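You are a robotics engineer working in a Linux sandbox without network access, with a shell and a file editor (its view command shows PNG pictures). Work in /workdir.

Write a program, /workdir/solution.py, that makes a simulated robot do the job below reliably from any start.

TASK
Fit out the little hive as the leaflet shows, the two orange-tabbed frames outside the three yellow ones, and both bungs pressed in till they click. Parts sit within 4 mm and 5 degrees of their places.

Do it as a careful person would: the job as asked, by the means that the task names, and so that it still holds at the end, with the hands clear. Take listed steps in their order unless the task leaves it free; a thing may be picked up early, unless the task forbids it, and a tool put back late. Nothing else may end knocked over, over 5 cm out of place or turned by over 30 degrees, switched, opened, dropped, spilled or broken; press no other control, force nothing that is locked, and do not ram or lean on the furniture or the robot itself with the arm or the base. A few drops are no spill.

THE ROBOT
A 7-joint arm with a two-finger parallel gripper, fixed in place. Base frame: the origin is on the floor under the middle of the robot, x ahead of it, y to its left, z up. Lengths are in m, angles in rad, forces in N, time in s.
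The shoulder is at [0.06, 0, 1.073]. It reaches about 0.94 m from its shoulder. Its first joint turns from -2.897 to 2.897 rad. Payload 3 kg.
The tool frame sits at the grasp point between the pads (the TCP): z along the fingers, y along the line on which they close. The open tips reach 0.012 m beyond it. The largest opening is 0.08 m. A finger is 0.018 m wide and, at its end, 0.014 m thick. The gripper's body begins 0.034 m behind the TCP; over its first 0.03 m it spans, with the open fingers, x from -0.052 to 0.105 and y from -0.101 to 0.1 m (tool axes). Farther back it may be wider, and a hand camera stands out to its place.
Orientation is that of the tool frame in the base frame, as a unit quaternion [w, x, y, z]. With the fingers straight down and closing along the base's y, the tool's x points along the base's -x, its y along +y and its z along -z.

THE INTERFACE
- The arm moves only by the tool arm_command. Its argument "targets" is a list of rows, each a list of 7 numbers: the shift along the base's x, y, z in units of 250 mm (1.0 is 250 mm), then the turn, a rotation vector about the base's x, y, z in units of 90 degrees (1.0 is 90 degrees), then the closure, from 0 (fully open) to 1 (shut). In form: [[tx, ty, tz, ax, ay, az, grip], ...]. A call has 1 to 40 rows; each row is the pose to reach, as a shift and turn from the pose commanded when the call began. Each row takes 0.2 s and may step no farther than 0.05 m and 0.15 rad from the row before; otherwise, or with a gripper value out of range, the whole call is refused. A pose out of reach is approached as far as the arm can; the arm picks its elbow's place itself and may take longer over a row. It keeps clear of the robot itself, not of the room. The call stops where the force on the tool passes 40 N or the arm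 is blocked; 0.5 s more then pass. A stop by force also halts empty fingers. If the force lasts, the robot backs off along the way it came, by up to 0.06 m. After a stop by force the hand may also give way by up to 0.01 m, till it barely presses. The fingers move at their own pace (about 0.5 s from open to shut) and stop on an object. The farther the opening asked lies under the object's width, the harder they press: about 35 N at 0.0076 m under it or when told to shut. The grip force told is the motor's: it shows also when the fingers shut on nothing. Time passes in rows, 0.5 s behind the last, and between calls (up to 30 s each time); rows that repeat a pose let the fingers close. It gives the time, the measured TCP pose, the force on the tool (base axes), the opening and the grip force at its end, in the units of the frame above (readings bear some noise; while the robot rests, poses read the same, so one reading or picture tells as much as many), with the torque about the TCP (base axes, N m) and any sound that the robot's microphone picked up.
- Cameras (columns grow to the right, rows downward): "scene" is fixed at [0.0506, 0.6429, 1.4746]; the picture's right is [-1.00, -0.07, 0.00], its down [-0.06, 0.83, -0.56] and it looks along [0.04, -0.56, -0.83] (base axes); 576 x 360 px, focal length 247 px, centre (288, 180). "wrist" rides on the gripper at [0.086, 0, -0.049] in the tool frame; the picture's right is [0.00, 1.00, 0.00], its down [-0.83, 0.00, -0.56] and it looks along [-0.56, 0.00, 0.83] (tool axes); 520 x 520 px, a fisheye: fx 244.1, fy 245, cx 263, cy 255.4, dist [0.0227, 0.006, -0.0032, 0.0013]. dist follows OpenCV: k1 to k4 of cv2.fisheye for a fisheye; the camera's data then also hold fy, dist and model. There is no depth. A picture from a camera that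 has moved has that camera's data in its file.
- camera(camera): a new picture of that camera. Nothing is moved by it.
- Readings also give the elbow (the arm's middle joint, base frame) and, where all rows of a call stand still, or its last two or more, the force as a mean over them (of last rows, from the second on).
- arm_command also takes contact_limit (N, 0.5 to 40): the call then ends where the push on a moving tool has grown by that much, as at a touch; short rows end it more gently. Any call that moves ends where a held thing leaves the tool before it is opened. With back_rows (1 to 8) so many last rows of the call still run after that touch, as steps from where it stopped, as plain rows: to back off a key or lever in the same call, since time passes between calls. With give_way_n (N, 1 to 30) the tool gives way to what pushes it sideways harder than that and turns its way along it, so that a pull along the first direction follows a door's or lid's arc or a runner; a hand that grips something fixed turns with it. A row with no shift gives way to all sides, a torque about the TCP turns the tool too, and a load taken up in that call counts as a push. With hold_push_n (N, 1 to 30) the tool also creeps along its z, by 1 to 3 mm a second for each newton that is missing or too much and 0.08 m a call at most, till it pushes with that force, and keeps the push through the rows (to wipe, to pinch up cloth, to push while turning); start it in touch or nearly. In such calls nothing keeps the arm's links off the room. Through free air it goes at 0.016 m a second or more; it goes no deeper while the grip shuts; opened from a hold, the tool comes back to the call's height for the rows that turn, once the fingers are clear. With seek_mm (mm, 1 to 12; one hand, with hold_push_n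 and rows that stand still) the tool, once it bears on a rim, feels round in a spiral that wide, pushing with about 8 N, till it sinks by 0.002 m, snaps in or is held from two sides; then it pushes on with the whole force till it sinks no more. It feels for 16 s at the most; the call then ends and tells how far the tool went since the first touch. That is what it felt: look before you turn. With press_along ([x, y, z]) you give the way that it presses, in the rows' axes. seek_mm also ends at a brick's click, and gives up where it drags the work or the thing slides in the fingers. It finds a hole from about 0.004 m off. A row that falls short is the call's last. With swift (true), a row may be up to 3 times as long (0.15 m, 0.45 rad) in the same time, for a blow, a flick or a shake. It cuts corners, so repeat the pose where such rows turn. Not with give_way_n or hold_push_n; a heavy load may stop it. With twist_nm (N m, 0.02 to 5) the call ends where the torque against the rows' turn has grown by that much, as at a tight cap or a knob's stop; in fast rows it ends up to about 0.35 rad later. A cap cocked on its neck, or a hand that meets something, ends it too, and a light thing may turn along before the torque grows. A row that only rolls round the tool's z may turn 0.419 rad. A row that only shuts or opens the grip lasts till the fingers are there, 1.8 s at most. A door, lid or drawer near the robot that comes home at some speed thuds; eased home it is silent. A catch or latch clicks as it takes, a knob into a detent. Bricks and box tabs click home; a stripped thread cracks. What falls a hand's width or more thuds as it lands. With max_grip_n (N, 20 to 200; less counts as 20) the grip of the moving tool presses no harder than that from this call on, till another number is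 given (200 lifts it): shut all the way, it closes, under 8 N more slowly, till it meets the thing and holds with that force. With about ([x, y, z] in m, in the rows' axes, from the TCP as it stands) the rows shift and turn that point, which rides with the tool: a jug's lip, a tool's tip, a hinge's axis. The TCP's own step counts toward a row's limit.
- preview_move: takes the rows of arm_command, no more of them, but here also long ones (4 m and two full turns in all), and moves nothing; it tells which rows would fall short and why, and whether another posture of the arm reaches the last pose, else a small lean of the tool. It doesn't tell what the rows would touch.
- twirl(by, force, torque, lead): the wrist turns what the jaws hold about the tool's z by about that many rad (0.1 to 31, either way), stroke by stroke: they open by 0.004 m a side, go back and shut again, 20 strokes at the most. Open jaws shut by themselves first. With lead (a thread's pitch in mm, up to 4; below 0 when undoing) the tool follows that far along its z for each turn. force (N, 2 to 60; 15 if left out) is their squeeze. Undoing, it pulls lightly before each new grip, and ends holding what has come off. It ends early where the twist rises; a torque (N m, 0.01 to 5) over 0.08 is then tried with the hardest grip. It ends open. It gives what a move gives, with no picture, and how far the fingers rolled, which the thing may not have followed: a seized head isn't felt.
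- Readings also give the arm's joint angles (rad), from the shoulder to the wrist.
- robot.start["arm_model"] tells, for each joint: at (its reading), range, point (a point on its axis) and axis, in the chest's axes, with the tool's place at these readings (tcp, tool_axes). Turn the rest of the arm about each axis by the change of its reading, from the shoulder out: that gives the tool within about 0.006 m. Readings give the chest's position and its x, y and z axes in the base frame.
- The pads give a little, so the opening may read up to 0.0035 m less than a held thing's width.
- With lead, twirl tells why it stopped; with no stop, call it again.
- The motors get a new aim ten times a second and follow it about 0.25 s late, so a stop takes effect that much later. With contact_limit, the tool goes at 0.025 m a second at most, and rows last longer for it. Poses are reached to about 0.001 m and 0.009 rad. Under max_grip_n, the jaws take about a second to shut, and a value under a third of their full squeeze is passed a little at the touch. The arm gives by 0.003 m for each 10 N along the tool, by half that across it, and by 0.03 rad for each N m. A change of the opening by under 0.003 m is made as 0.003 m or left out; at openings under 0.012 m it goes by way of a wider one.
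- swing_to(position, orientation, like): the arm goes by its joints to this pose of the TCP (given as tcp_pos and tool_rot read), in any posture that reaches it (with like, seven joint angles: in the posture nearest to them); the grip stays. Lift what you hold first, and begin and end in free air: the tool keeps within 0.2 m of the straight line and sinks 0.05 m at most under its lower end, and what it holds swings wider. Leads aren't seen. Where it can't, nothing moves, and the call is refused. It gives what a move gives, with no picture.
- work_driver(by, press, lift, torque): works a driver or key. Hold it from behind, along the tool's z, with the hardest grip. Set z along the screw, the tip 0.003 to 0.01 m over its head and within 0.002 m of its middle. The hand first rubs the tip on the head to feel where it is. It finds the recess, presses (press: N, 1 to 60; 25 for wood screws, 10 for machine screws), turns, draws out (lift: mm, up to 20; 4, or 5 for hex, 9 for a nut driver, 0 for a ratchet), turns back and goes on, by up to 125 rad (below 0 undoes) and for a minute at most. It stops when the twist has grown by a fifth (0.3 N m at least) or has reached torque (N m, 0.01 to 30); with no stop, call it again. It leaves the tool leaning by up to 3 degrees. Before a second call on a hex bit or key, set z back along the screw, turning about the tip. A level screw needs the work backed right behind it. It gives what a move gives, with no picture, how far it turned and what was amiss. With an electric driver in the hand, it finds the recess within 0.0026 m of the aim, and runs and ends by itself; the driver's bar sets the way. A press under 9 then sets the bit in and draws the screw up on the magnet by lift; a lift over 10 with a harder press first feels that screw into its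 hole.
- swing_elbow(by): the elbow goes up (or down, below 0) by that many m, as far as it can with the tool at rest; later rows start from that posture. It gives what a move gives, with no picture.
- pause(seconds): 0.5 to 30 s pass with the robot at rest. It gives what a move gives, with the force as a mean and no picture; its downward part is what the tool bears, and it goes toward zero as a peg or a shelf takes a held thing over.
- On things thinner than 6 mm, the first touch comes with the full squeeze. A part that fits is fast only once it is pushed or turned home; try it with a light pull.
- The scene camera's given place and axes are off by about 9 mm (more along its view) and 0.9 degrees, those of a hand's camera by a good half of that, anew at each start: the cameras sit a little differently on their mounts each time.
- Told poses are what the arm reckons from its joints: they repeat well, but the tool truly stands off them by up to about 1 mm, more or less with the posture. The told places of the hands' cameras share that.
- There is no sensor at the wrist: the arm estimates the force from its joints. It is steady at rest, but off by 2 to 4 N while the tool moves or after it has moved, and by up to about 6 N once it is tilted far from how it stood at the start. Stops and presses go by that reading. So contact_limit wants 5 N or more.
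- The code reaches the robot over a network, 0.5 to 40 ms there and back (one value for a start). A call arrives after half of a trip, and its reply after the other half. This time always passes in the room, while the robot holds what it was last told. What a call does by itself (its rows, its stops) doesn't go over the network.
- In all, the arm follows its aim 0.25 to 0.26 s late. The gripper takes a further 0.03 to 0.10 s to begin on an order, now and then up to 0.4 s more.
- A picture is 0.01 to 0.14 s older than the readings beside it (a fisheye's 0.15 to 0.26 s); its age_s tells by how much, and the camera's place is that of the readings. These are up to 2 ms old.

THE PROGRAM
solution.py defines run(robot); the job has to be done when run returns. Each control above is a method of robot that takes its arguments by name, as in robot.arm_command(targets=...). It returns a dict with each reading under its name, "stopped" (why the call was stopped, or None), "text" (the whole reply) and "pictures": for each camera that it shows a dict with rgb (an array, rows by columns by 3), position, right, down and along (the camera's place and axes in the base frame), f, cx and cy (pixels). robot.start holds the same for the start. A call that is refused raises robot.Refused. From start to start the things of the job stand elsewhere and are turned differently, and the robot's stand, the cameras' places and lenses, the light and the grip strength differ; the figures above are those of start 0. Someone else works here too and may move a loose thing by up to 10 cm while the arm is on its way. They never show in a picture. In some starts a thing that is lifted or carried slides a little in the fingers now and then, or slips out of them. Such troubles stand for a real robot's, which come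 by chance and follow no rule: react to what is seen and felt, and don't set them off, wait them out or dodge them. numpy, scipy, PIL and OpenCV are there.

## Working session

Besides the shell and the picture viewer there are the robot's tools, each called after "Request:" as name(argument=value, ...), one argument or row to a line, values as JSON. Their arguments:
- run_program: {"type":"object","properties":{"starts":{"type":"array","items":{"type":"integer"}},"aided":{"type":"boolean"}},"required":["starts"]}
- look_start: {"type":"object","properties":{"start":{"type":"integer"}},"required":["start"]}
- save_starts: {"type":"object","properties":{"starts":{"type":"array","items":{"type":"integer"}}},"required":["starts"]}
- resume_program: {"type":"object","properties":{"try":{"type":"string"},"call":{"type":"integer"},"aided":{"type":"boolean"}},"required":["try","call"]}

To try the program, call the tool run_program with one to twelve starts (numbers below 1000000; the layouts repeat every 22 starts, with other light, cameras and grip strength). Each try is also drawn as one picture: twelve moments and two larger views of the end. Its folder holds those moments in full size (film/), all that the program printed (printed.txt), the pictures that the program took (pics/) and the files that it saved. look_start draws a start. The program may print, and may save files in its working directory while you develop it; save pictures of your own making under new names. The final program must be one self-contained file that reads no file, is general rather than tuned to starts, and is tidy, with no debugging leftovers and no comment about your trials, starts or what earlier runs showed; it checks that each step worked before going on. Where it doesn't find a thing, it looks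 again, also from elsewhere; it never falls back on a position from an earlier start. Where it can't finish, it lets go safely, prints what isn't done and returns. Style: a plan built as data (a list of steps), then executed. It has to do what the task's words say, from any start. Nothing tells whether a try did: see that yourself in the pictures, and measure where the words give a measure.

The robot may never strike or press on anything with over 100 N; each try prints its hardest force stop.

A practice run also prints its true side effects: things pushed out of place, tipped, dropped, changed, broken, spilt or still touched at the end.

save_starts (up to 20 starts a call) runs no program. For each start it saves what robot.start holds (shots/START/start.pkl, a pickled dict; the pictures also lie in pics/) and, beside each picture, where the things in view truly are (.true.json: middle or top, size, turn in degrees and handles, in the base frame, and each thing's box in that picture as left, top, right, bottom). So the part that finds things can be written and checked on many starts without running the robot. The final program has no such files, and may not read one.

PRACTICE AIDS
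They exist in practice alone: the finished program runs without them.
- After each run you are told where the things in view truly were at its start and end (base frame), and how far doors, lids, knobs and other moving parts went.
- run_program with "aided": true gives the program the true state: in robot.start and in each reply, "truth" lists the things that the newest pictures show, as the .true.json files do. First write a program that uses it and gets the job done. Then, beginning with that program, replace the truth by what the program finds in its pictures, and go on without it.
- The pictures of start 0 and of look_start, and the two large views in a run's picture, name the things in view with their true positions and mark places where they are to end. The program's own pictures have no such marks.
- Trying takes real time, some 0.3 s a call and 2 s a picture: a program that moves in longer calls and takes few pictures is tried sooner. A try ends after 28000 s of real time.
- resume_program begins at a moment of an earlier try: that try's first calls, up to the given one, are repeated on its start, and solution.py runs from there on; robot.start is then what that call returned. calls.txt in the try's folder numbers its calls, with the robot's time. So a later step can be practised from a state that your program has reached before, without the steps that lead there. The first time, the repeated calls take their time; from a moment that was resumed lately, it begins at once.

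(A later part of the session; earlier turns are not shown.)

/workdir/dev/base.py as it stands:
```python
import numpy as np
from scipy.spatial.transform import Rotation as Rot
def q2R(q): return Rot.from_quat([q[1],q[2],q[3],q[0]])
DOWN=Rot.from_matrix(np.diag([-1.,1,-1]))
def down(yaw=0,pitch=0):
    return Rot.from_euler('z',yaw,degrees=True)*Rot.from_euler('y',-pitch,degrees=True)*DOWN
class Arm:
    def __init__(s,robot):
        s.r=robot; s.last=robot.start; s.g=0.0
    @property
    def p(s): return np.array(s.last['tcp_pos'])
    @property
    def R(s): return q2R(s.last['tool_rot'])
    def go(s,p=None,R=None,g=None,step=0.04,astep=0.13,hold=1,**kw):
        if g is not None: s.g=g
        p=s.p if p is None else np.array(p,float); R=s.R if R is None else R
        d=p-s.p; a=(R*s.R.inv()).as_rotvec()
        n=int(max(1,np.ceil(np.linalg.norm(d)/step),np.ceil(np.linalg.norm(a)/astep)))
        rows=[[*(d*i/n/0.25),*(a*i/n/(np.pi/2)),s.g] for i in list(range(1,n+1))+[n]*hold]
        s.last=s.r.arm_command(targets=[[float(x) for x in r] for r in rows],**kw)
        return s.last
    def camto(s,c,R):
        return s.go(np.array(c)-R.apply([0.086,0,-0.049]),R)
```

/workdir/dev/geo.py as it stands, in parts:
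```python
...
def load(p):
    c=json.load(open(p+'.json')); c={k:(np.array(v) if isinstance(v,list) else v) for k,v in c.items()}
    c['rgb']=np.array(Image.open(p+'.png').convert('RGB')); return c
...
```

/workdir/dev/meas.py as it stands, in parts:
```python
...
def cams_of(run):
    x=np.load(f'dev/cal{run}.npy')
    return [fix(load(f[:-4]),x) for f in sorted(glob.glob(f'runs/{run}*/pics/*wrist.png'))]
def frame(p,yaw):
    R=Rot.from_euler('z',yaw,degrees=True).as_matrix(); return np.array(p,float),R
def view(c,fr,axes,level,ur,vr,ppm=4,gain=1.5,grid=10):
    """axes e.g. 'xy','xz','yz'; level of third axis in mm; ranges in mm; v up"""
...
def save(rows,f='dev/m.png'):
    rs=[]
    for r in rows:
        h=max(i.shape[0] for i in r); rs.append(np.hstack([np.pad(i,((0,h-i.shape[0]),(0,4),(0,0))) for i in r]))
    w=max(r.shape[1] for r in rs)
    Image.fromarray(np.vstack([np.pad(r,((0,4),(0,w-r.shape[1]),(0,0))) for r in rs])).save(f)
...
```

View /workdir/dev/m.png

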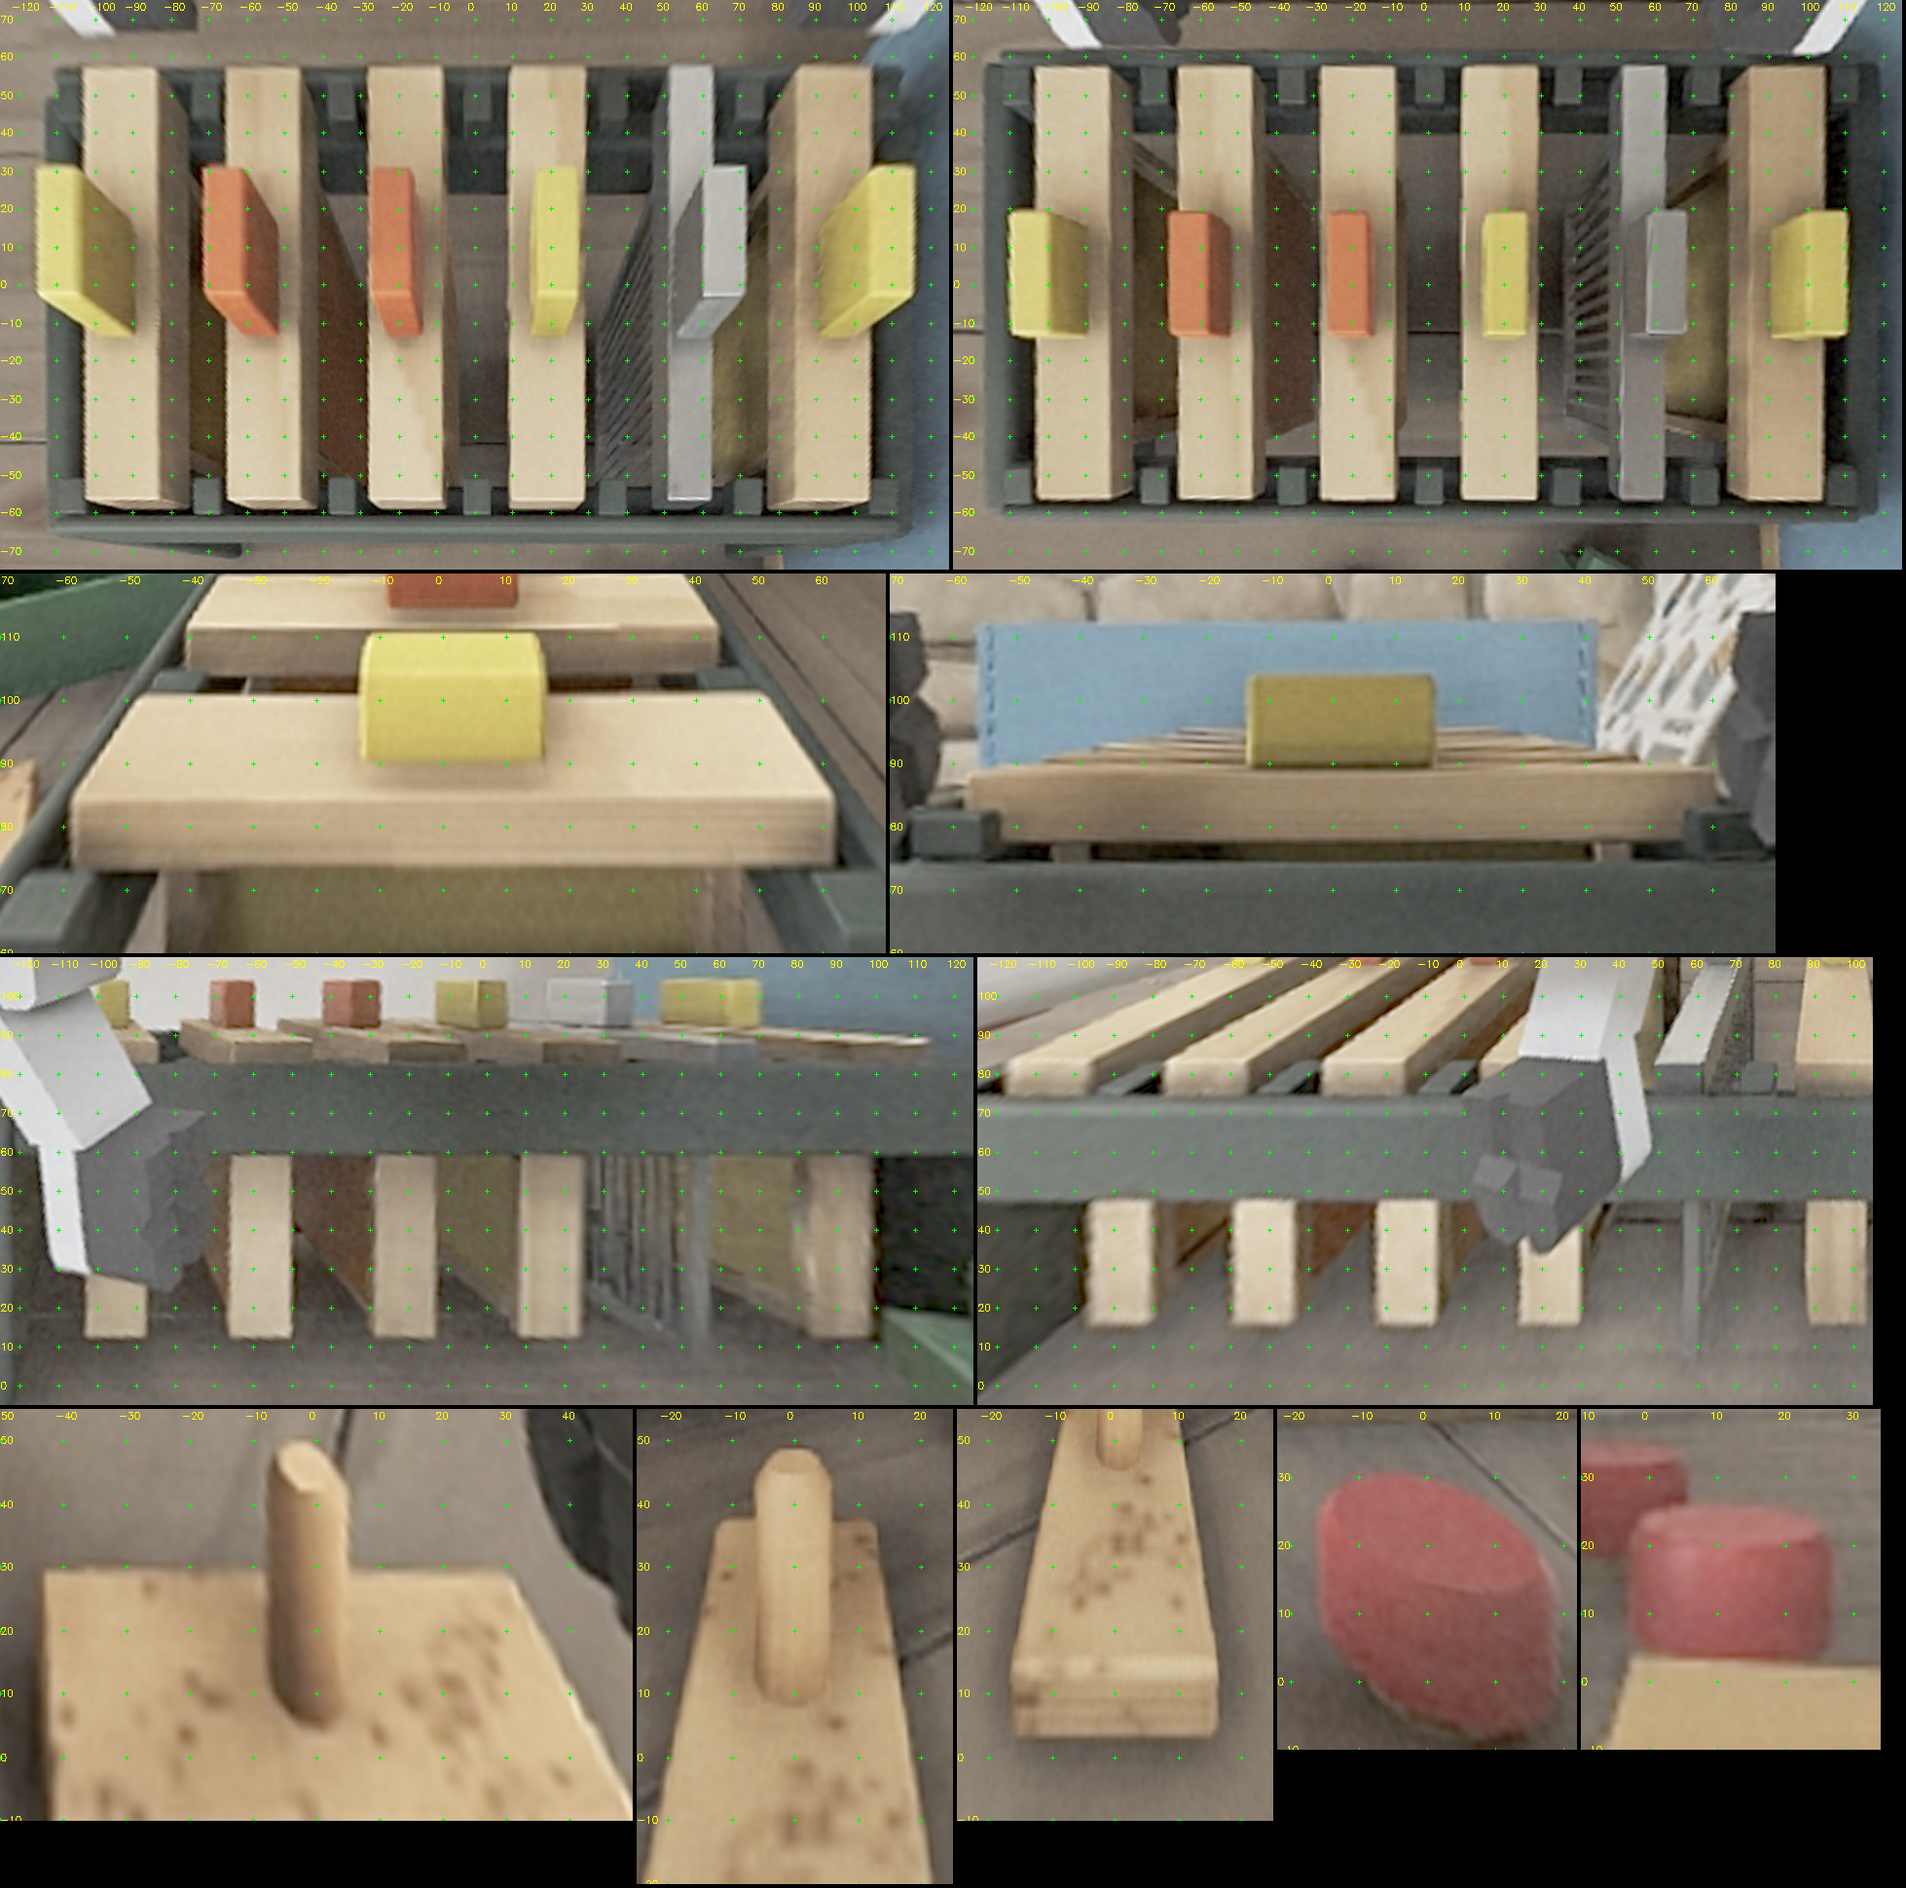

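```bash
cd /workdir; python3 -c "
import sys;sys.path.insert(0,'dev')
from meas import *
C=cams_of('006');G=frame((0.512,0.481,0.74),-94)
F=frame((0.713,0.544,0.74),-76)
save([[view(C[i],G,'xy',8,(-125,125),(-70,70),3.8,1.3) for i in (34,35)],[view(C[36],G,'xz',0,(-30,30),(-5,40),8,1.3),view(C[36],G,'xz',-63,(-125,-60),(-10,20),8,1.3),view(C[39],F,'yz',135,(-95,95),(-10,80),4.6,1.6)],
[view(C[38],F,'xz',-84,(-145,145),(-10,50),3.3,1.5),view(C[38],F,'xz',-7,(-70,70),(45,85),6.5,1.5)],[view(C[37],F,'xy',32,(-145,145),(-95,95),3.3,1.5),view(C[37],F,'xy',74,(-70,70),(-35,35),6.5,1.5)],[view(C[39],F,'xy',32,(-145,145),(-95,95),3.3,1.5),view(C[39],F,'xy',74,(-70,70),(-35,35),6.5,1.5)]])
"
```

```text
(no output)
```

View /workdir/dev/m.png

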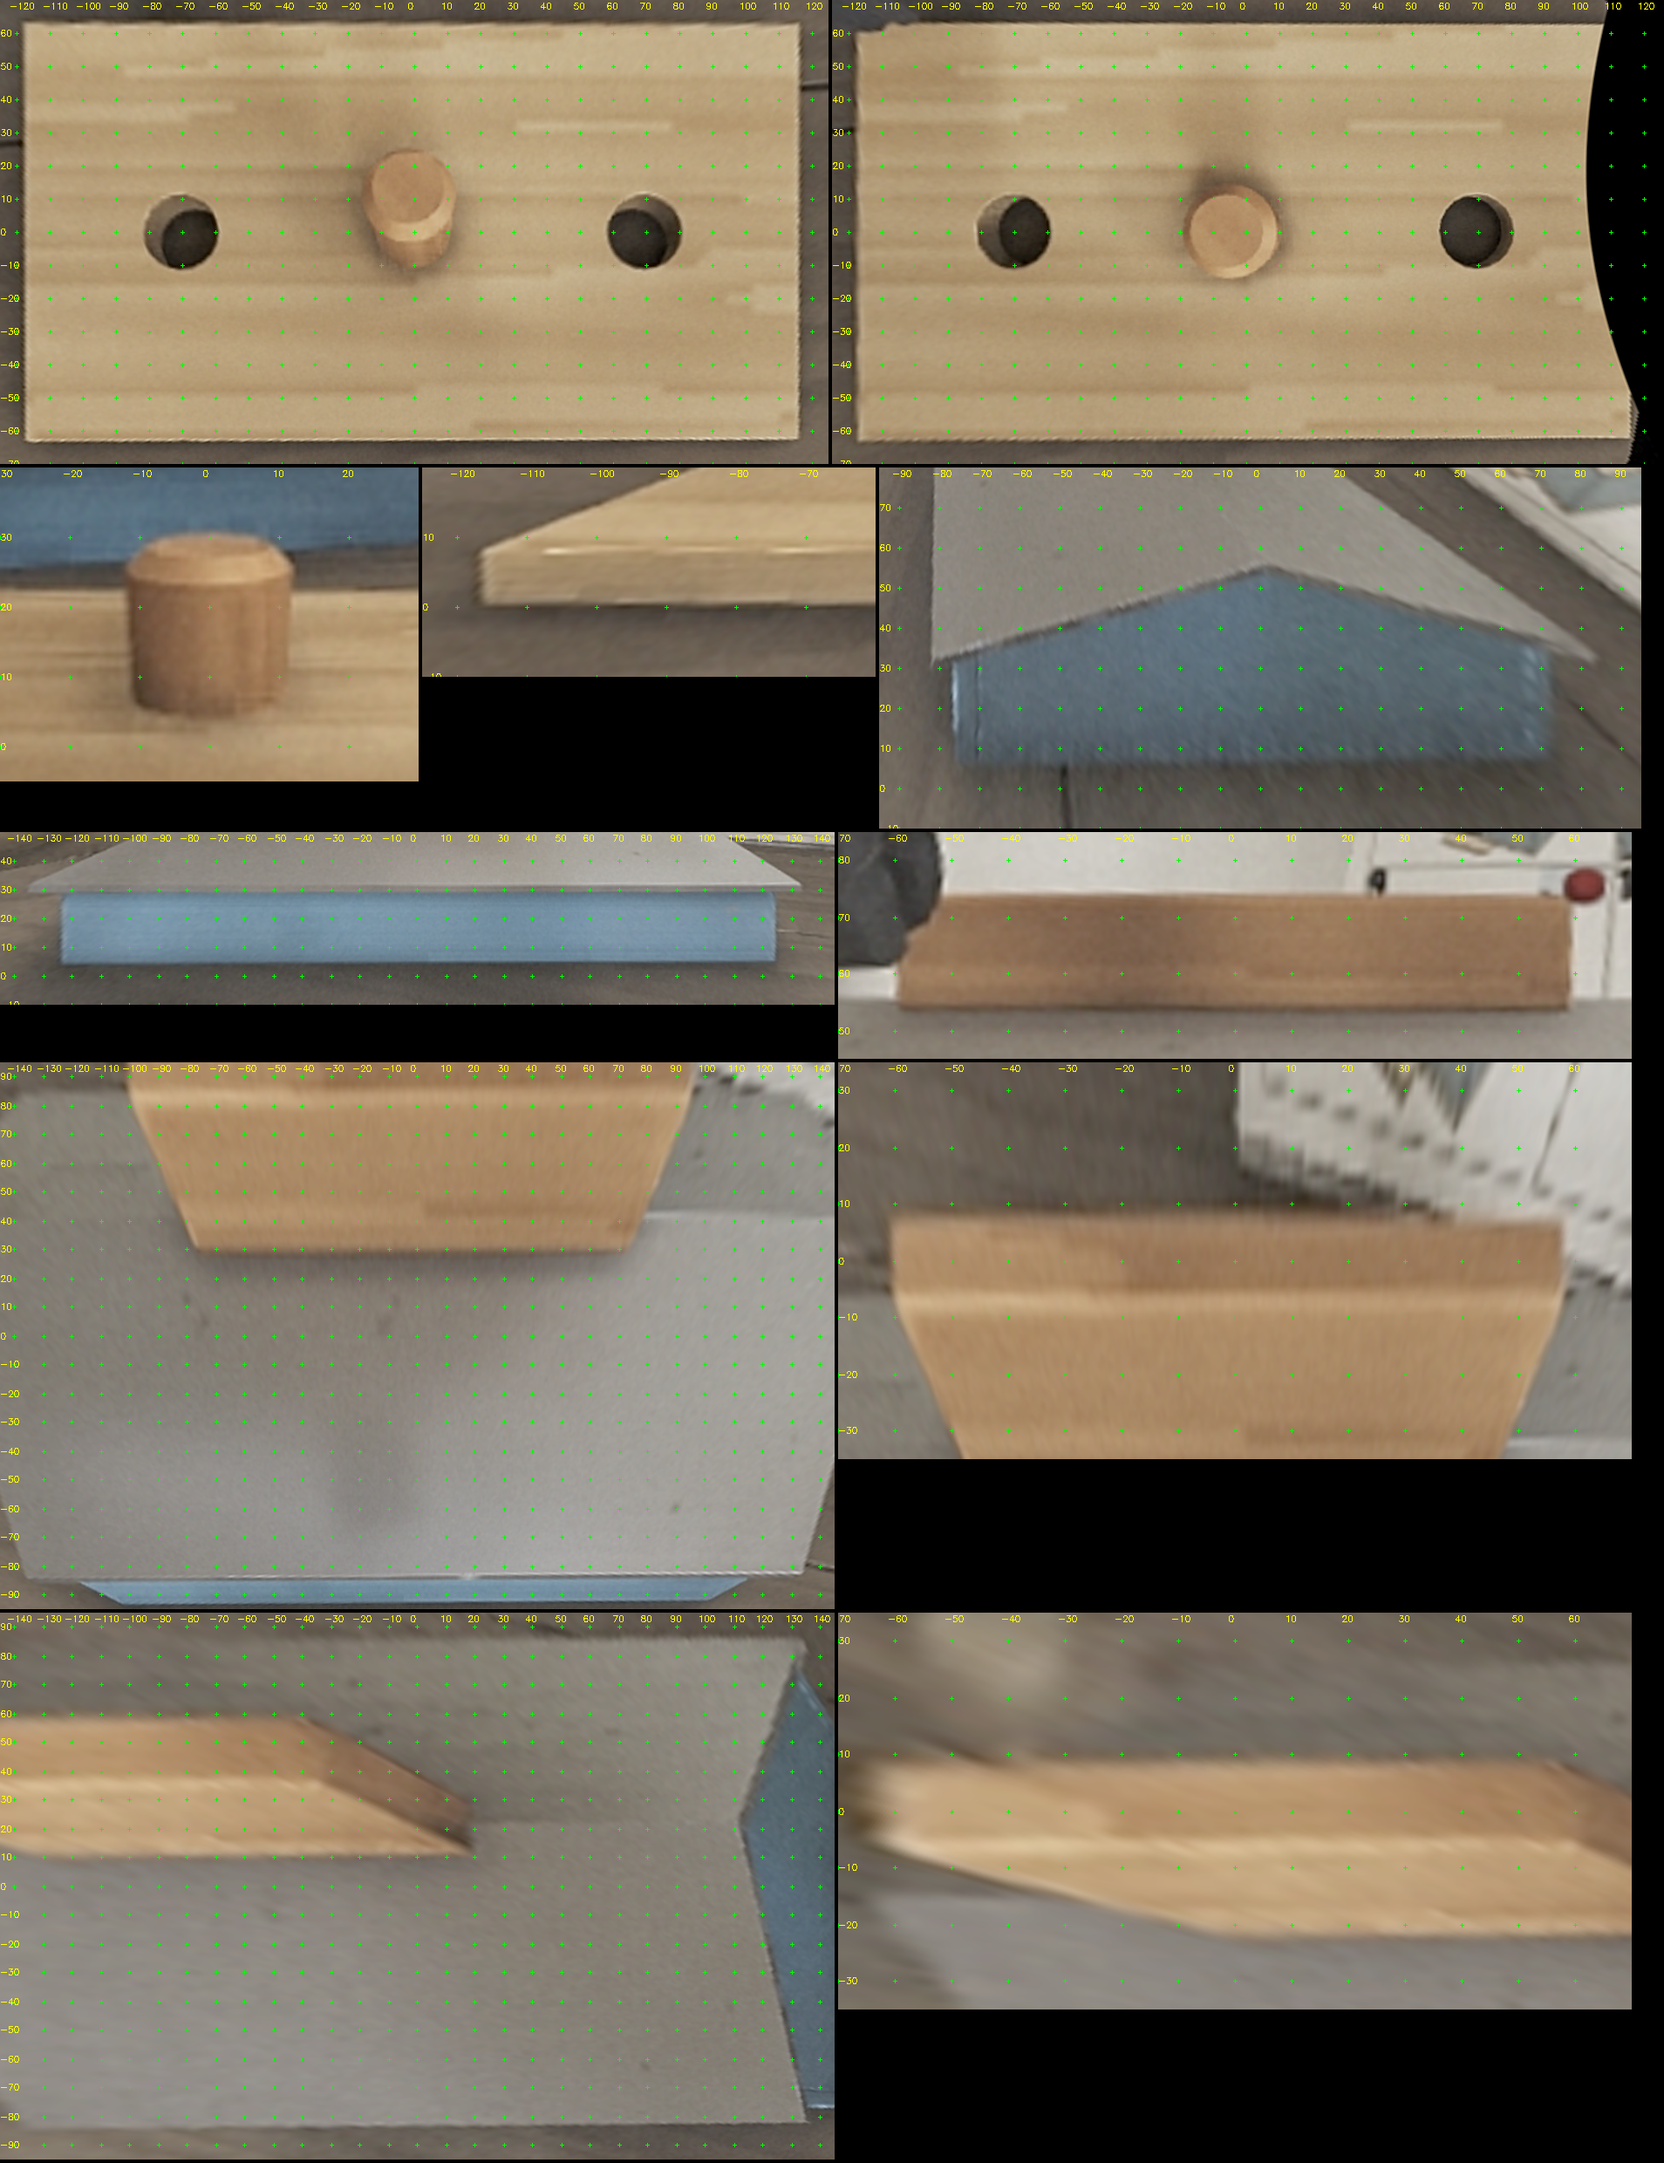

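```bash
cd /workdir; cat dev/base.py > solution.py; cat >> solution.py <<'E'
def run(robot):
    a=Arm(robot)
    # hand outline: touch the table at several tilts
    a.go((0.55,0.0,1.02),down(0,0))
    a.go((0.60,-0.40,0.95),down(0,0))
    for yaw,pitch,z0 in ((0,0,0.77),(0,20,0.78),(0,30,0.80),(0,45,0.83),(180,-30,0.78),(180,-45,0.78),(180,-55,0.79),(180,-65,0.80),(180,-75,0.82)):
        if yaw==180 and pitch==-30:
            a.go((0.60,-0.40,0.95),down(0,0)); a.go((0.60,-0.40,0.95),down(90,0))
        R=down(yaw-30,pitch)
        a.go((0.62,-0.42,0.88),R)
        a.go((0.62,-0.42,z0),R)
        r=a.go((0.62,-0.42,0.735),R,step=0.003,contact_limit=6)
        print(yaw,pitch,r['tcp_pos'],r['force'],r['wrist_torque'],r['stopped'],r['joint angles'])
        if pitch in (0,45,-65): robot.camera(camera='scene')
        a.go((0.62,-0.42,0.88),R)
    a.go((0.60,-0.40,0.98),down(60,0))
    a.go((0.60,0.17,0.98),down(87,0))
    # hive by its front wall
    c=np.array([0.686,0.102,0]); n=np.array([np.cos(np.radians(87)),np.sin(np.radians(87)),0])
    R=down(-3,0)
    p=c+n*0.0645
    a.go(p+[0,0,0.92],R,g=0.5)
    r=a.go(p+[0,0,0.855],R,contact_limit=6); print(r['text'])
    r=a.go(g=1,hold=4); print(r['text'])
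    print(robot.pause(seconds=1)['force'])
    r=a.go(p+[0,0,0.875],R,step=0.005,hold=3); print(r['text'])
    print(robot.pause(seconds=1)['force'])
    robot.camera(camera='wrist');c=robot.camera(camera='scene'); print([t for t in c['truth'] if 'box' in t['name']])
    r=a.go(p+[0.0,0.05,0.90],R,step=0.01,hold=3); print(r['text'])
    r=a.go(p+[0.03,0.11,0.90],down(37,0),step=0.01,astep=0.05,hold=3); print(r['text'])
    robot.camera(camera='wrist');c=robot.camera(camera='scene'); print([t for t in c['truth'] if 'box' in t['name']])
    r=a.go(p+[0.08,0.03,0.90],down(37,0),step=0.01,astep=0.05,hold=3)
    r=a.go(p+[0.08,0.03,0.855],down(37,0),step=0.004,hold=3); print(r['text'])
    a.go(g=0.5,hold=3)
    a.go(a.p+[0,0,0.1])
E
```

```text
(no output)
```

Request:
run_program(
  starts=[4],
  aided=true,
)

```text
start 4: the program crashed; ended at 57 s after 33 calls; force stops 1, the hardest at 40 N; side effects: none; picture: runs/007_start4/film.png
truly, at the start (base frame, m): hive box middle [0.686, 0.118, 0.805], turned 177.0 degrees; full comb frame middle [0.705, -0.124, 0.797], turned -90.0 degrees; wax sheet frame middle [0.705, -0.01, 0.797], turned -90.0 degrees; wax sheet frame middle [0.705, -0.086, 0.797], turned -90.0 degrees; wax sheet frame middle [0.705, -0.2, 0.797], turned -90.0 degrees; full comb frame middle [0.705, -0.162, 0.797], turned -90.0 degrees; queen excluder grid middle [0.705, -0.048, 0.794], turned -90.0 degrees; green feeder middle [0.553, -0.052, 0.766], turned 117.0 degrees; cork float middle [0.549, -0.153, 0.763], turned 121.0 degrees; entrance gate middle [0.502, 0.275, 0.752], turned 12.0 degrees; crown board middle [0.512, 0.481, 0.754], turned -94.0 degrees; hive roof middle [0.713, 0.544, 0.777], turned -76.0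 degrees; red bung middle [0.656, 0.273, 0.751], turned 111.0 degrees; red bung middle [0.595, 0.285, 0.751], turned 163.0 degrees
truly, at the end (base frame, m): full comb frame middle [0.705, -0.124, 0.797], turned -90.0 degrees; wax sheet frame middle [0.705, -0.2, 0.797], turned -90.0 degrees; full comb frame middle [0.705, -0.162, 0.797], turned -90.0 degrees; green feeder middle [0.553, -0.052, 0.766], turned 117.0 degrees; cork float middle [0.549, -0.153, 0.763], turned 121.0 degrees
0 0 [0.6205, -0.4198, 0.7528] [-1.3, 0.2, 1.9] [-0.04, -0.11, 0.02] stopped in row 9: the force on the tool changed by as much as was asked; the commanded pose now lies on the row's line, as far along as the tool got [-0.333, 0.969, -0.372, 1.503, 0.457, 0.754, -0.368]
0 20 [0.6198, -0.4194, 0.7551] [-1.7, 0.0, 1.5] [0.03, -0.17, -0.03] stopped in row 10: the force on the tool passed its limit at 40 N (the readings are from after the stop); the commanded pose is now the measured one [-0.44, 0.871, -0.168, 1.754, 0.646, 0.216, -0.616]
0 30 [0.6202, -0.4197, 0.7556] [-0.2, -0.8, 1.6] [0.02, 0.1, -0.05] stopped in row 17: the force on the tool changed by as much as was asked; the commanded pose now lies on the row's line, as far along as the tool got [-0.665, 0.881, 0.124, 1.801, 0.747, -0.079, -0.84]
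0 45 [0.6194, -0.4197, 0.773] [-1.9, 0.1, 1.9] [0.07, -0.2, -0.08] stopped in row 21: the force on the tool changed by as much as was asked; the commanded pose now lies on the row's line, as far along as the tool got [-1.161, 1.059, 0.682, 1.885, 0.492, -0.518, -1.025]
180 -30 [0.6205, -0.4199, 0.7557] [-1.4, 0.9, 2.0] [0.03, -0.06, -0.07] stopped in row 10: the force on the tool changed by as much as was asked; the commanded pose now lies on the row's line, as far along as the tool got [-0.789, 0.881, 0.103, 1.857, -0.279, -0.108, -3.079]
180 -45 [0.6201, -0.421, 0.7557] [-1.5, 0.1, 3.3] [0.22, -0.04, 0.16] stopped in row 10: the force on the tool changed by as much as was asked; the commanded pose now lies on the row's line, as far along as the tool got [-0.75, 0.969, 0.047, 1.887, -0.248, -0.497, -3.091]
Traceback (most recent call last):
  File "solution.py", line 35, in run
    r=a.go((0.62,-0.42,0.735),R,step=0.003,contact_limit=6)
  File "solution.py", line 20, in go
    s.last=s.r.arm_command(targets=[[float(x) for x in r] for r in rows],**kw)
           ~~~~~~~~~~~~~~~^^^^^^^^^^^^^^^^^^^^^^^^^^^^^^^^^^^^^^^^^^^^^^^^^^^^
Refused: the rows must be a list of 1 to 40 entries
```

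```bash
cd /workdir; python3 - <<'E'
s=open('dev/base.py').read()
s=s.replace("        rows=[[","        n=min(n,40-hold)\n        rows=[[")
open('dev/base.py','w').write(s)
E
cat dev/base.py > solution.py; cat >> solution.py <<'E'
def run(robot):
    a=Arm(robot)
    a.go((0.55,0.0,1.02),down(0,0))
    a.go((0.60,-0.36,0.95),down(0,0))
    for yaw,pitch,z0 in ((-90,-55,0.775),(-90,-62,0.78),(-90,-70,0.79),(-90,-80,0.81),(-90,-90,0.82)):
        R=down(yaw,pitch)
        a.go((0.58,-0.30,0.86),R)
        a.go((0.58,-0.30,z0),R)
        r=a.go((0.58,-0.30,z0-0.04),R,step=0.001,contact_limit=6)
        print(yaw,pitch,r['tcp_pos'],r['force'],r['wrist_torque'],str(r['stopped'])[:60],r['joint angles'])
        if pitch in (-62,-90): robot.camera(camera='scene')
        a.go((0.58,-0.30,0.86),R)
    a.go((0.60,-0.30,0.98),down(-40,0))
    a.go((0.60,0.17,0.98),down(0,0))
    # hive by its front wall
    c=np.array([0.686,0.102,0]); n=np.array([np.cos(np.radians(87)),np.sin(np.radians(87)),0])
    R=down(-3,0)
    p=c+n*0.0645
    a.go(p+[0,0,0.92],R,g=0.5)
    r=a.go(p+[0,0,0.853],R,contact_limit=6); print(r['text'])
    r=a.go(g=1,hold=4); print(r['text'])
    print(robot.pause(seconds=1)['force'])
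    r=a.go(p+[0,0,0.875],R,step=0.005,hold=3); print(r['text'])
    print(robot.pause(seconds=1)['force'])
    robot.camera(camera='wrist');c=robot.camera(camera='scene'); print([t for t in c['truth'] if 'box' in t['name']])
    r=a.go(p+[0.0,0.05,0.90],R,step=0.01,hold=3); print(r['text'])
    r=a.go(p+[0.03,0.11,0.90],down(37,0),step=0.01,astep=0.05,hold=3); print(r['text'])
    robot.camera(camera='wrist');c=robot.camera(camera='scene'); print([t for t in c['truth'] if 'box' in t['name']])
    r=a.go(p+[0.07,0.06,0.90],down(37,0),step=0.01,astep=0.05,hold=3)
    r=a.go(p+[0.07,0.06,0.853],down(37,0),step=0.004,hold=3); print(r['text'])
    a.go(g=0.5,hold=3)
    a.go(a.p+[0,0,0.1])
E
```

```text
(no output)
```

Request:
run_program(
  starts=[4],
  aided=true,
)

```text
start 4: the program ran to its end; ended at 84 s after 42 calls; force stops 0; side effects: none; picture: runs/008_start4/film.png
truly, at the start (base frame, m): hive box middle [0.686, 0.118, 0.805], turned 177.0 degrees; full comb frame middle [0.705, -0.124, 0.797], turned -90.0 degrees; wax sheet frame middle [0.705, -0.01, 0.797], turned -90.0 degrees; wax sheet frame middle [0.705, -0.086, 0.797], turned -90.0 degrees; wax sheet frame middle [0.705, -0.2, 0.797], turned -90.0 degrees; full comb frame middle [0.705, -0.162, 0.797], turned -90.0 degrees; queen excluder grid middle [0.705, -0.048, 0.794], turned -90.0 degrees; green feeder middle [0.553, -0.052, 0.766], turned 117.0 degrees; cork float middle [0.549, -0.153, 0.763], turned 121.0 degrees; entrance gate middle [0.502, 0.275, 0.752], turned 12.0 degrees; crown board middle [0.512, 0.481, 0.754], turned -94.0 degrees; hive roof middle [0.713, 0.544, 0.777], turned -76.0 degrees; red bung middle [0.656, 0.273, 0.751], turned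 111.0 degrees; red bung middle [0.595, 0.285, 0.751], turned 163.0 degrees
truly, at the end (base frame, m): hive box middle [0.786, 0.185, 0.805], turned -143.0 degrees; full comb frame middle [0.705, -0.124, 0.797], turned -90.0 degrees; wax sheet frame middle [0.705, -0.01, 0.797], turned -90.0 degrees; wax sheet frame middle [0.705, -0.086, 0.797], turned -90.0 degrees; wax sheet frame middle [0.705, -0.2, 0.797], turned -90.0 degrees; full comb frame middle [0.705, -0.162, 0.797], turned -90.0 degrees; queen excluder grid middle [0.705, -0.048, 0.794], turned -90.0 degrees; green feeder middle [0.553, -0.052, 0.766], turned 117.0 degrees; cork float middle [0.549, -0.153, 0.763], turned 121.0 degrees; entrance gate middle [0.502, 0.275, 0.752], turned 12.0 degrees; crown board middle [0.512, 0.481, 0.754], turned -94.0 degrees; hive roof middle [0.713, 0.544, 0.777], turned -76.0 degrees; red bung middle [0.656, 0.273, 0.751], turned 111.0 degrees; red bung middle [0.595, 0.285, 0.751], turned 163.0 degrees; hive leaflet middle [1.023, 0.372, 0.873], turned -87.0 degrees
.819, 0.014, 0.731, 0.3]
elbow: [0.295, 0.0648, 1.2901]
joints allow a turn about the tool's z of: [2.269, -4.538]
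chest position: [-0.0, -0.0001, 1.0728]
chest axes: [[1.0, 0.0, 0.0], [0.0, 1.0, 0.0001], [0.0, -0.0001, 1.0]]
[-0.3, -0.5, 2.0]
time_s: 66.9
tcp_pos: [0.6896, 0.1675, 0.8734]
tool_rot: [-0.001, 0.025, 1.0, 0.008]
force: [-0.6, 0.3, -9.3]
mean force: [-0.8, 0.53, -8.96]
wrist_torque: [0.48, -0.26, -0.14]
gripper_width: 0.0131
grip_force: 27.2
joint angles: [0.265, 0.553, -0.009, 1.819, 0.028, 0.768, 0.29]
elbow: [0.2881, 0.0612, 1.299]
joints allow a turn about the tool's z of: [2.269, -4.538]
chest position: [0.0002, -0.0, 1.0728]
chest axes: [[1.0, 0.0, -0.0002], [0.0, 1.0, 0.0], [0.0002, 0.0, 1.0]]
[-0.8, 0.3, -9.4]
[{'name': 'hive box', 'centre': [0.685, 0.125, 0.818], 'size': [0.248, 0.172, 0.131], 'yaw': 177.0, 'tilt': 8, 'foot_top_z': [0.741, 0.894]}]
time_s: 70.8
tcp_pos: [0.6897, 0.217, 0.9011]
tool_rot: [-0.001, 0.027, 1.0, -0.005]
force: [-1.6, 0.6, -9.8]
mean force: [-1.41, 0.64, -9.68]
wrist_torque: [0.39, -0.37, -0.26]
gripper_width: 0.0131
grip_force: 27.3
joint angles: [0.34, 0.55, -0.009, 1.738, -0.005, 0.859, 0.393]
elbow: [0.2819, 0.0781, 1.299]
joints allow a turn about the tool's z of: [2.094, -4.538]
chest position: [0.0002, 0.0001, 1.0728]
chest axes: [[1.0, 0.0, -0.0002], [0.0, 1.0, -0.0001], [0.0002, 0.0001, 1.0]]
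time_s: 74.7
tcp_pos: [0.7186, 0.2764, 0.8998]
tool_rot: [0.002, -0.315, 0.949, -0.001]
force: [-2.6, -0.1, -8.8]
mean force: [-2.92, -0.22, -8.65]
wrist_torque: [0.34, -0.17, -0.21]
gripper_width: 0.013
grip_force: 26.7
joint angles: [0.298, 0.696, 0.126, 1.499, -0.103, 0.948, -0.185]
elbow: [0.3109, 0.088, 1.2629]
joints allow a turn about the tool's z of: [2.618, -3.84]
chest position: [0.0002, 0.0001, 1.0728]
chest axes: [[1.0, 0.0, -0.0002], [0.0, 1.0, -0.0001], [0.0002, 0.0001, 1.0]]
[{'name': 'hive box', 'centre': [0.743, 0.239, 0.845], 'size': [0.248, 0.172, 0.131], 'yaw': -143.0, 'tilt': 7, 'foot_top_z': [0.769, 0.92]}]
time_s: 80.8
tcp_pos: [0.7593, 0.2264, 0.856]
tool_rot: [0.002, -0.316, 0.949, -0.001]
force: [0.2, 2.4, 0.8]
mean force: [-0.63, 1.99, -0.09]
wrist_torque: [0.4, -0.11, -0.15]
gripper_width: 0.011
grip_force: 26.7
joint angles: [0.232, 0.833, 0.108, 1.381, -0.103, 0.929, -0.278]
elbow: [0.339, 0.075, 1.2251]
joints allow a turn about the tool's z of: [2.618, -3.665]
chest position: [0.0001, 0.0001, 1.0728]
chest axes: [[1.0, 0.0, -0.0001], [0.0, 1.0, -0.0001], [0.0001, 0.0001, 1.0]]
```

```bash
cd /workdir; head -32 runs/008*/printed.txt | cut -c1-250; python3 -c "
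import glob
from PIL import Image
fs=sorted(glob.glob('runs/008*/pics/*scene.png'))[1:3]+sorted(glob.glob('runs/007*/pics/*scene.png'))[1:3]
im=Image.new('RGB',(1600,1200))
for i,f in enumerate(fs): im.paste(Image.open(f).crop((300,120,540,300)).resize((800,600),Image.BICUBIC),((i%2)*800,(i//2)*600))
im.save('dev/m.png')
"
```

```text
-90 -55 [0.5803, -0.2993, 0.7569] [-0.9, 0.7, 3.4] [-0.26, -0.06, -0.03] stopped in row 21: the force on the tool changed by as much  [-0.489, 1.082, -0.342, 1.321, 0.915, 1.653, 0.431]
-90 -62 [0.5803, -0.3, 0.765] [-1.3, 1.4, 3.6] [-0.3, -0.1, -0.03] stopped in row 19: the force on the tool changed by as much  [-0.571, 1.14, -0.283, 1.215, 0.916, 1.777, 0.468]
-90 -70 [0.5802, -0.3001, 0.7738] [-1.0, 0.8, 3.2] [-0.25, -0.17, 0.0] stopped in row 18: the force on the tool changed by as much  [-0.654, 1.222, -0.215, 1.08, 0.93, 1.916, 0.525]
-90 -80 [0.5801, -0.3001, 0.7838] [-2.4, 1.0, 4.3] [-0.26, -0.2, -0.15] stopped in row 29: the force on the tool changed by as much  [-0.745, 1.347, -0.129, 0.895, 0.97, 2.077, 0.623]
-90 -90 [0.5803, -0.3009, 0.7926] [-2.0, 0.9, 4.1] [-0.19, -0.13, -0.13] stopped in row 29: the force on the tool changed by as much  [-0.833, 1.557, -0.016, 0.592, 1.037, 2.246, 0.794]
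time_s: 61.6
tcp_pos: [0.6895, 0.1663, 0.8537]
tool_rot: [0.001, 0.026, 1.0, -0.002]
force: [-1.1, 1.3, 3.0]
wrist_torque: [-0.14, -0.13, -0.03]
gripper_width: 0.04
grip_force: 0.1
joint angles: [0.278, 0.59, -0.019, 1.817, 0.01, 0.735, 0.305]
elbow: [0.295, 0.0648, 1.2901]
joints allow a turn about the tool's z of: [2.269, -4.538]
chest position: [-0.0, -0.0, 1.0728]
chest axes: [[1.0, 0.0, 0.0], [0.0, 1.0, 0.0], [0.0, 0.0, 1.0]]
time_s: 63.3
tcp_pos: [0.6898, 0.1654, 0.8538]
tool_rot: [0.002, 0.025, 1.0, 0.0]
force: [-0.2, -0.6, 1.9]
mean force: [-0.47, 0.05, 2.24]
wrist_torque: [-0.24, -0.19, 0.0]
gripper_width: 0.0199
grip_force: 26.9
joint angles: [0.274, 0.588, -0.017, 1.819, 0.014, 0.731, 0.3]
elbow: [0.295, 0.0648, 1.2901]
joints allow a turn about the tool's z of: [2.269, -4.538]
chest position: [-0.0, -0.0001, 1.0728]
chest axes: [[1.0, 0.0, 0.0], [0.0, 1.0, 0.0001], [0.0, -0.0001, 1.0]]
[-0.3, -0.5, 2.0]
time_s: 66.9
```

View /workdir/dev/m.png

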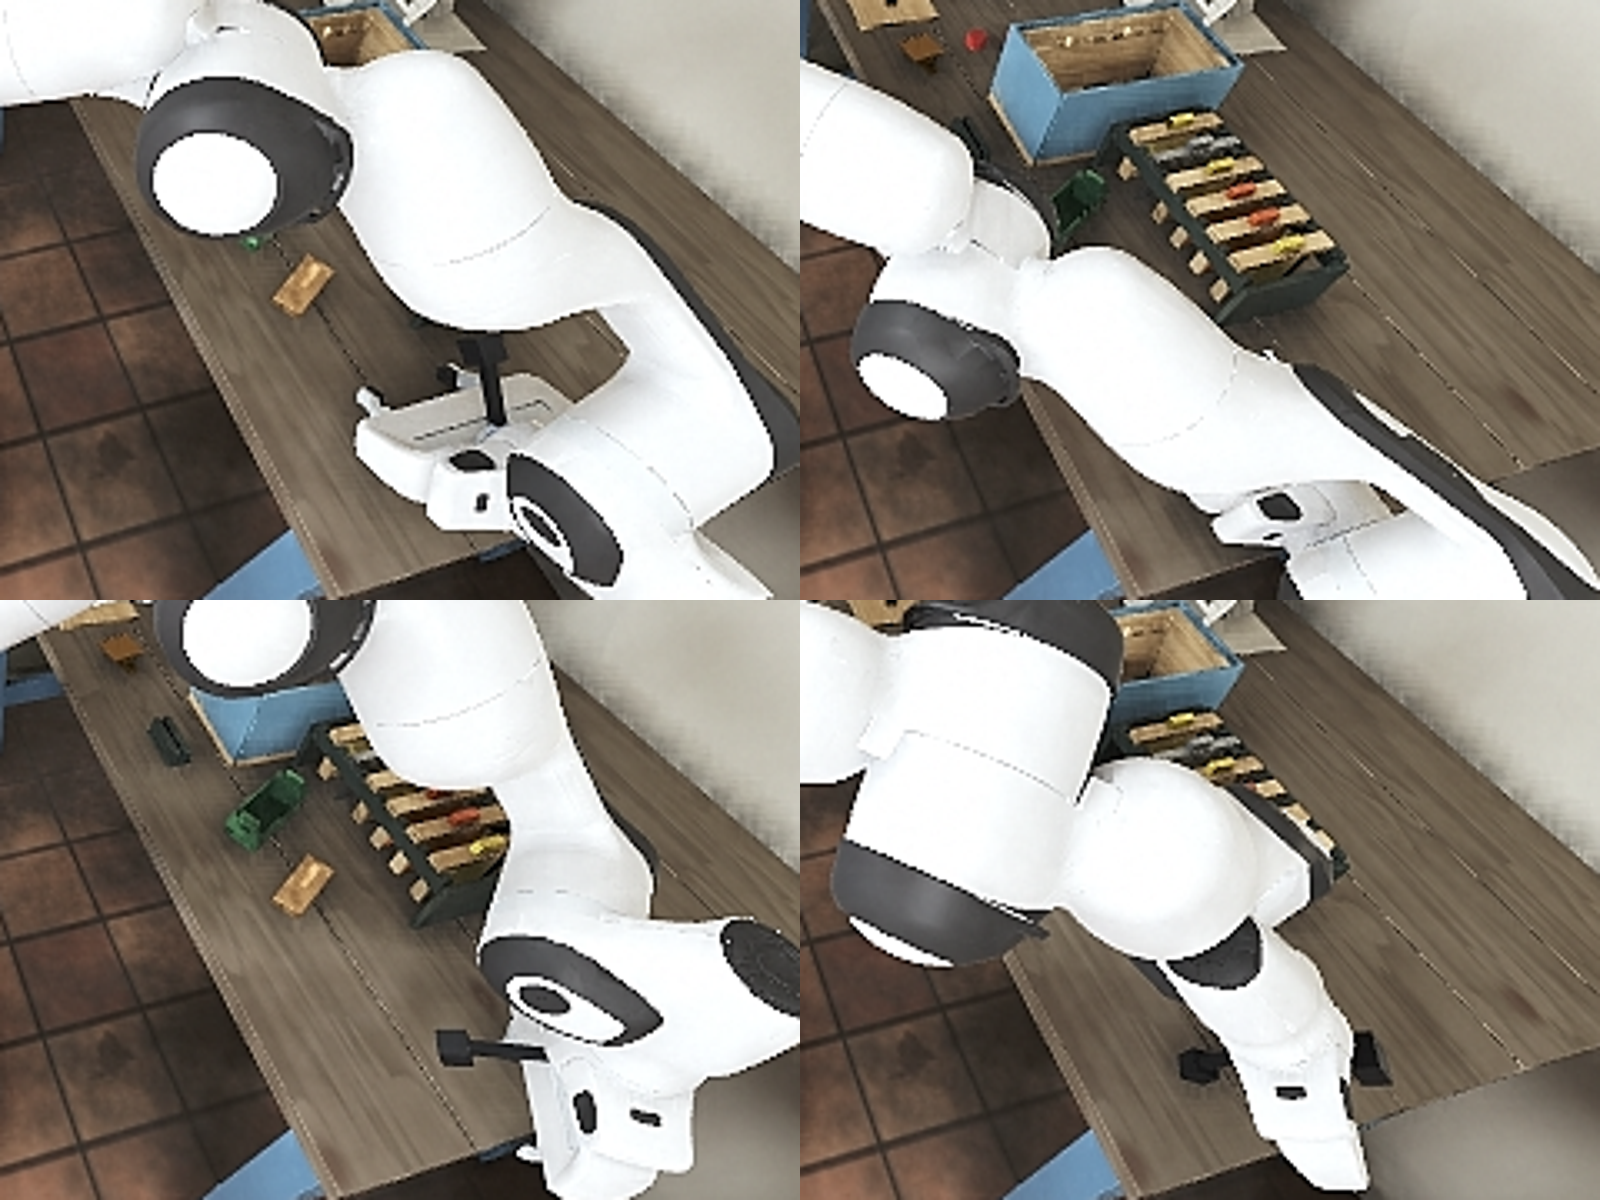

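```bash
cd /workdir; python3 -c "
import sys,json;sys.path.insert(0,'dev')
from meas import *
from base import q2R
C=cams_of('006');L=json.load(open('runs/006_start4/log.json'))
o=[]
for i in (37,35):
    T=(np.array(L[i-1]['tcp_pos']),q2R(L[i-1]['tool_rot']).as_matrix())
    o.append([view(C[i],T,'yz',9,(-110,110),(-60,20),8,1.6)])
save(o)
"
cat dev/base.py > solution.py; cat >> solution.py <<'E'
import json
def run(robot):
    a=Arm(robot); log=[]
    def shot(p,R):
        r=a.go(p,R,hold=2); c=robot.camera(camera='wrist')
        log.append({k:r[k] for k in ('tcp_pos','tool_rot','joint angles')}); log[-1]['truth']=c['truth']
    for p,yaw,pitch in (((0.60,-0.22,1.04),-20,-20),((0.64,0.0,1.04),0,-20),((0.56,0.10,1.0),-75,-15),((0.62,0.25,1.04),20,-20),((0.55,0.40,1.0),100,-15),((0.53,0.48,1.02),35,-10),((0.60,0.28,0.98),0,15)):
        shot(p,down(yaw,pitch))
    print([l['joint angles'] for l in log][-1])
    g=[t for l in log for t in l['truth'] if 'gate' in t['name']]
    g=np.array(g[-1]['centre']); az=np.degrees(np.arctan2(g[1],g[0]-0.06))
    for yaw in (0,80):
        R=down(az+yaw,-5); a.go((g[0],g[1],0.96),R); shot((g[0],g[1],0.90),R)
    json.dump(log,open('log.json','w'))
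E
```

```text
(no output)
```

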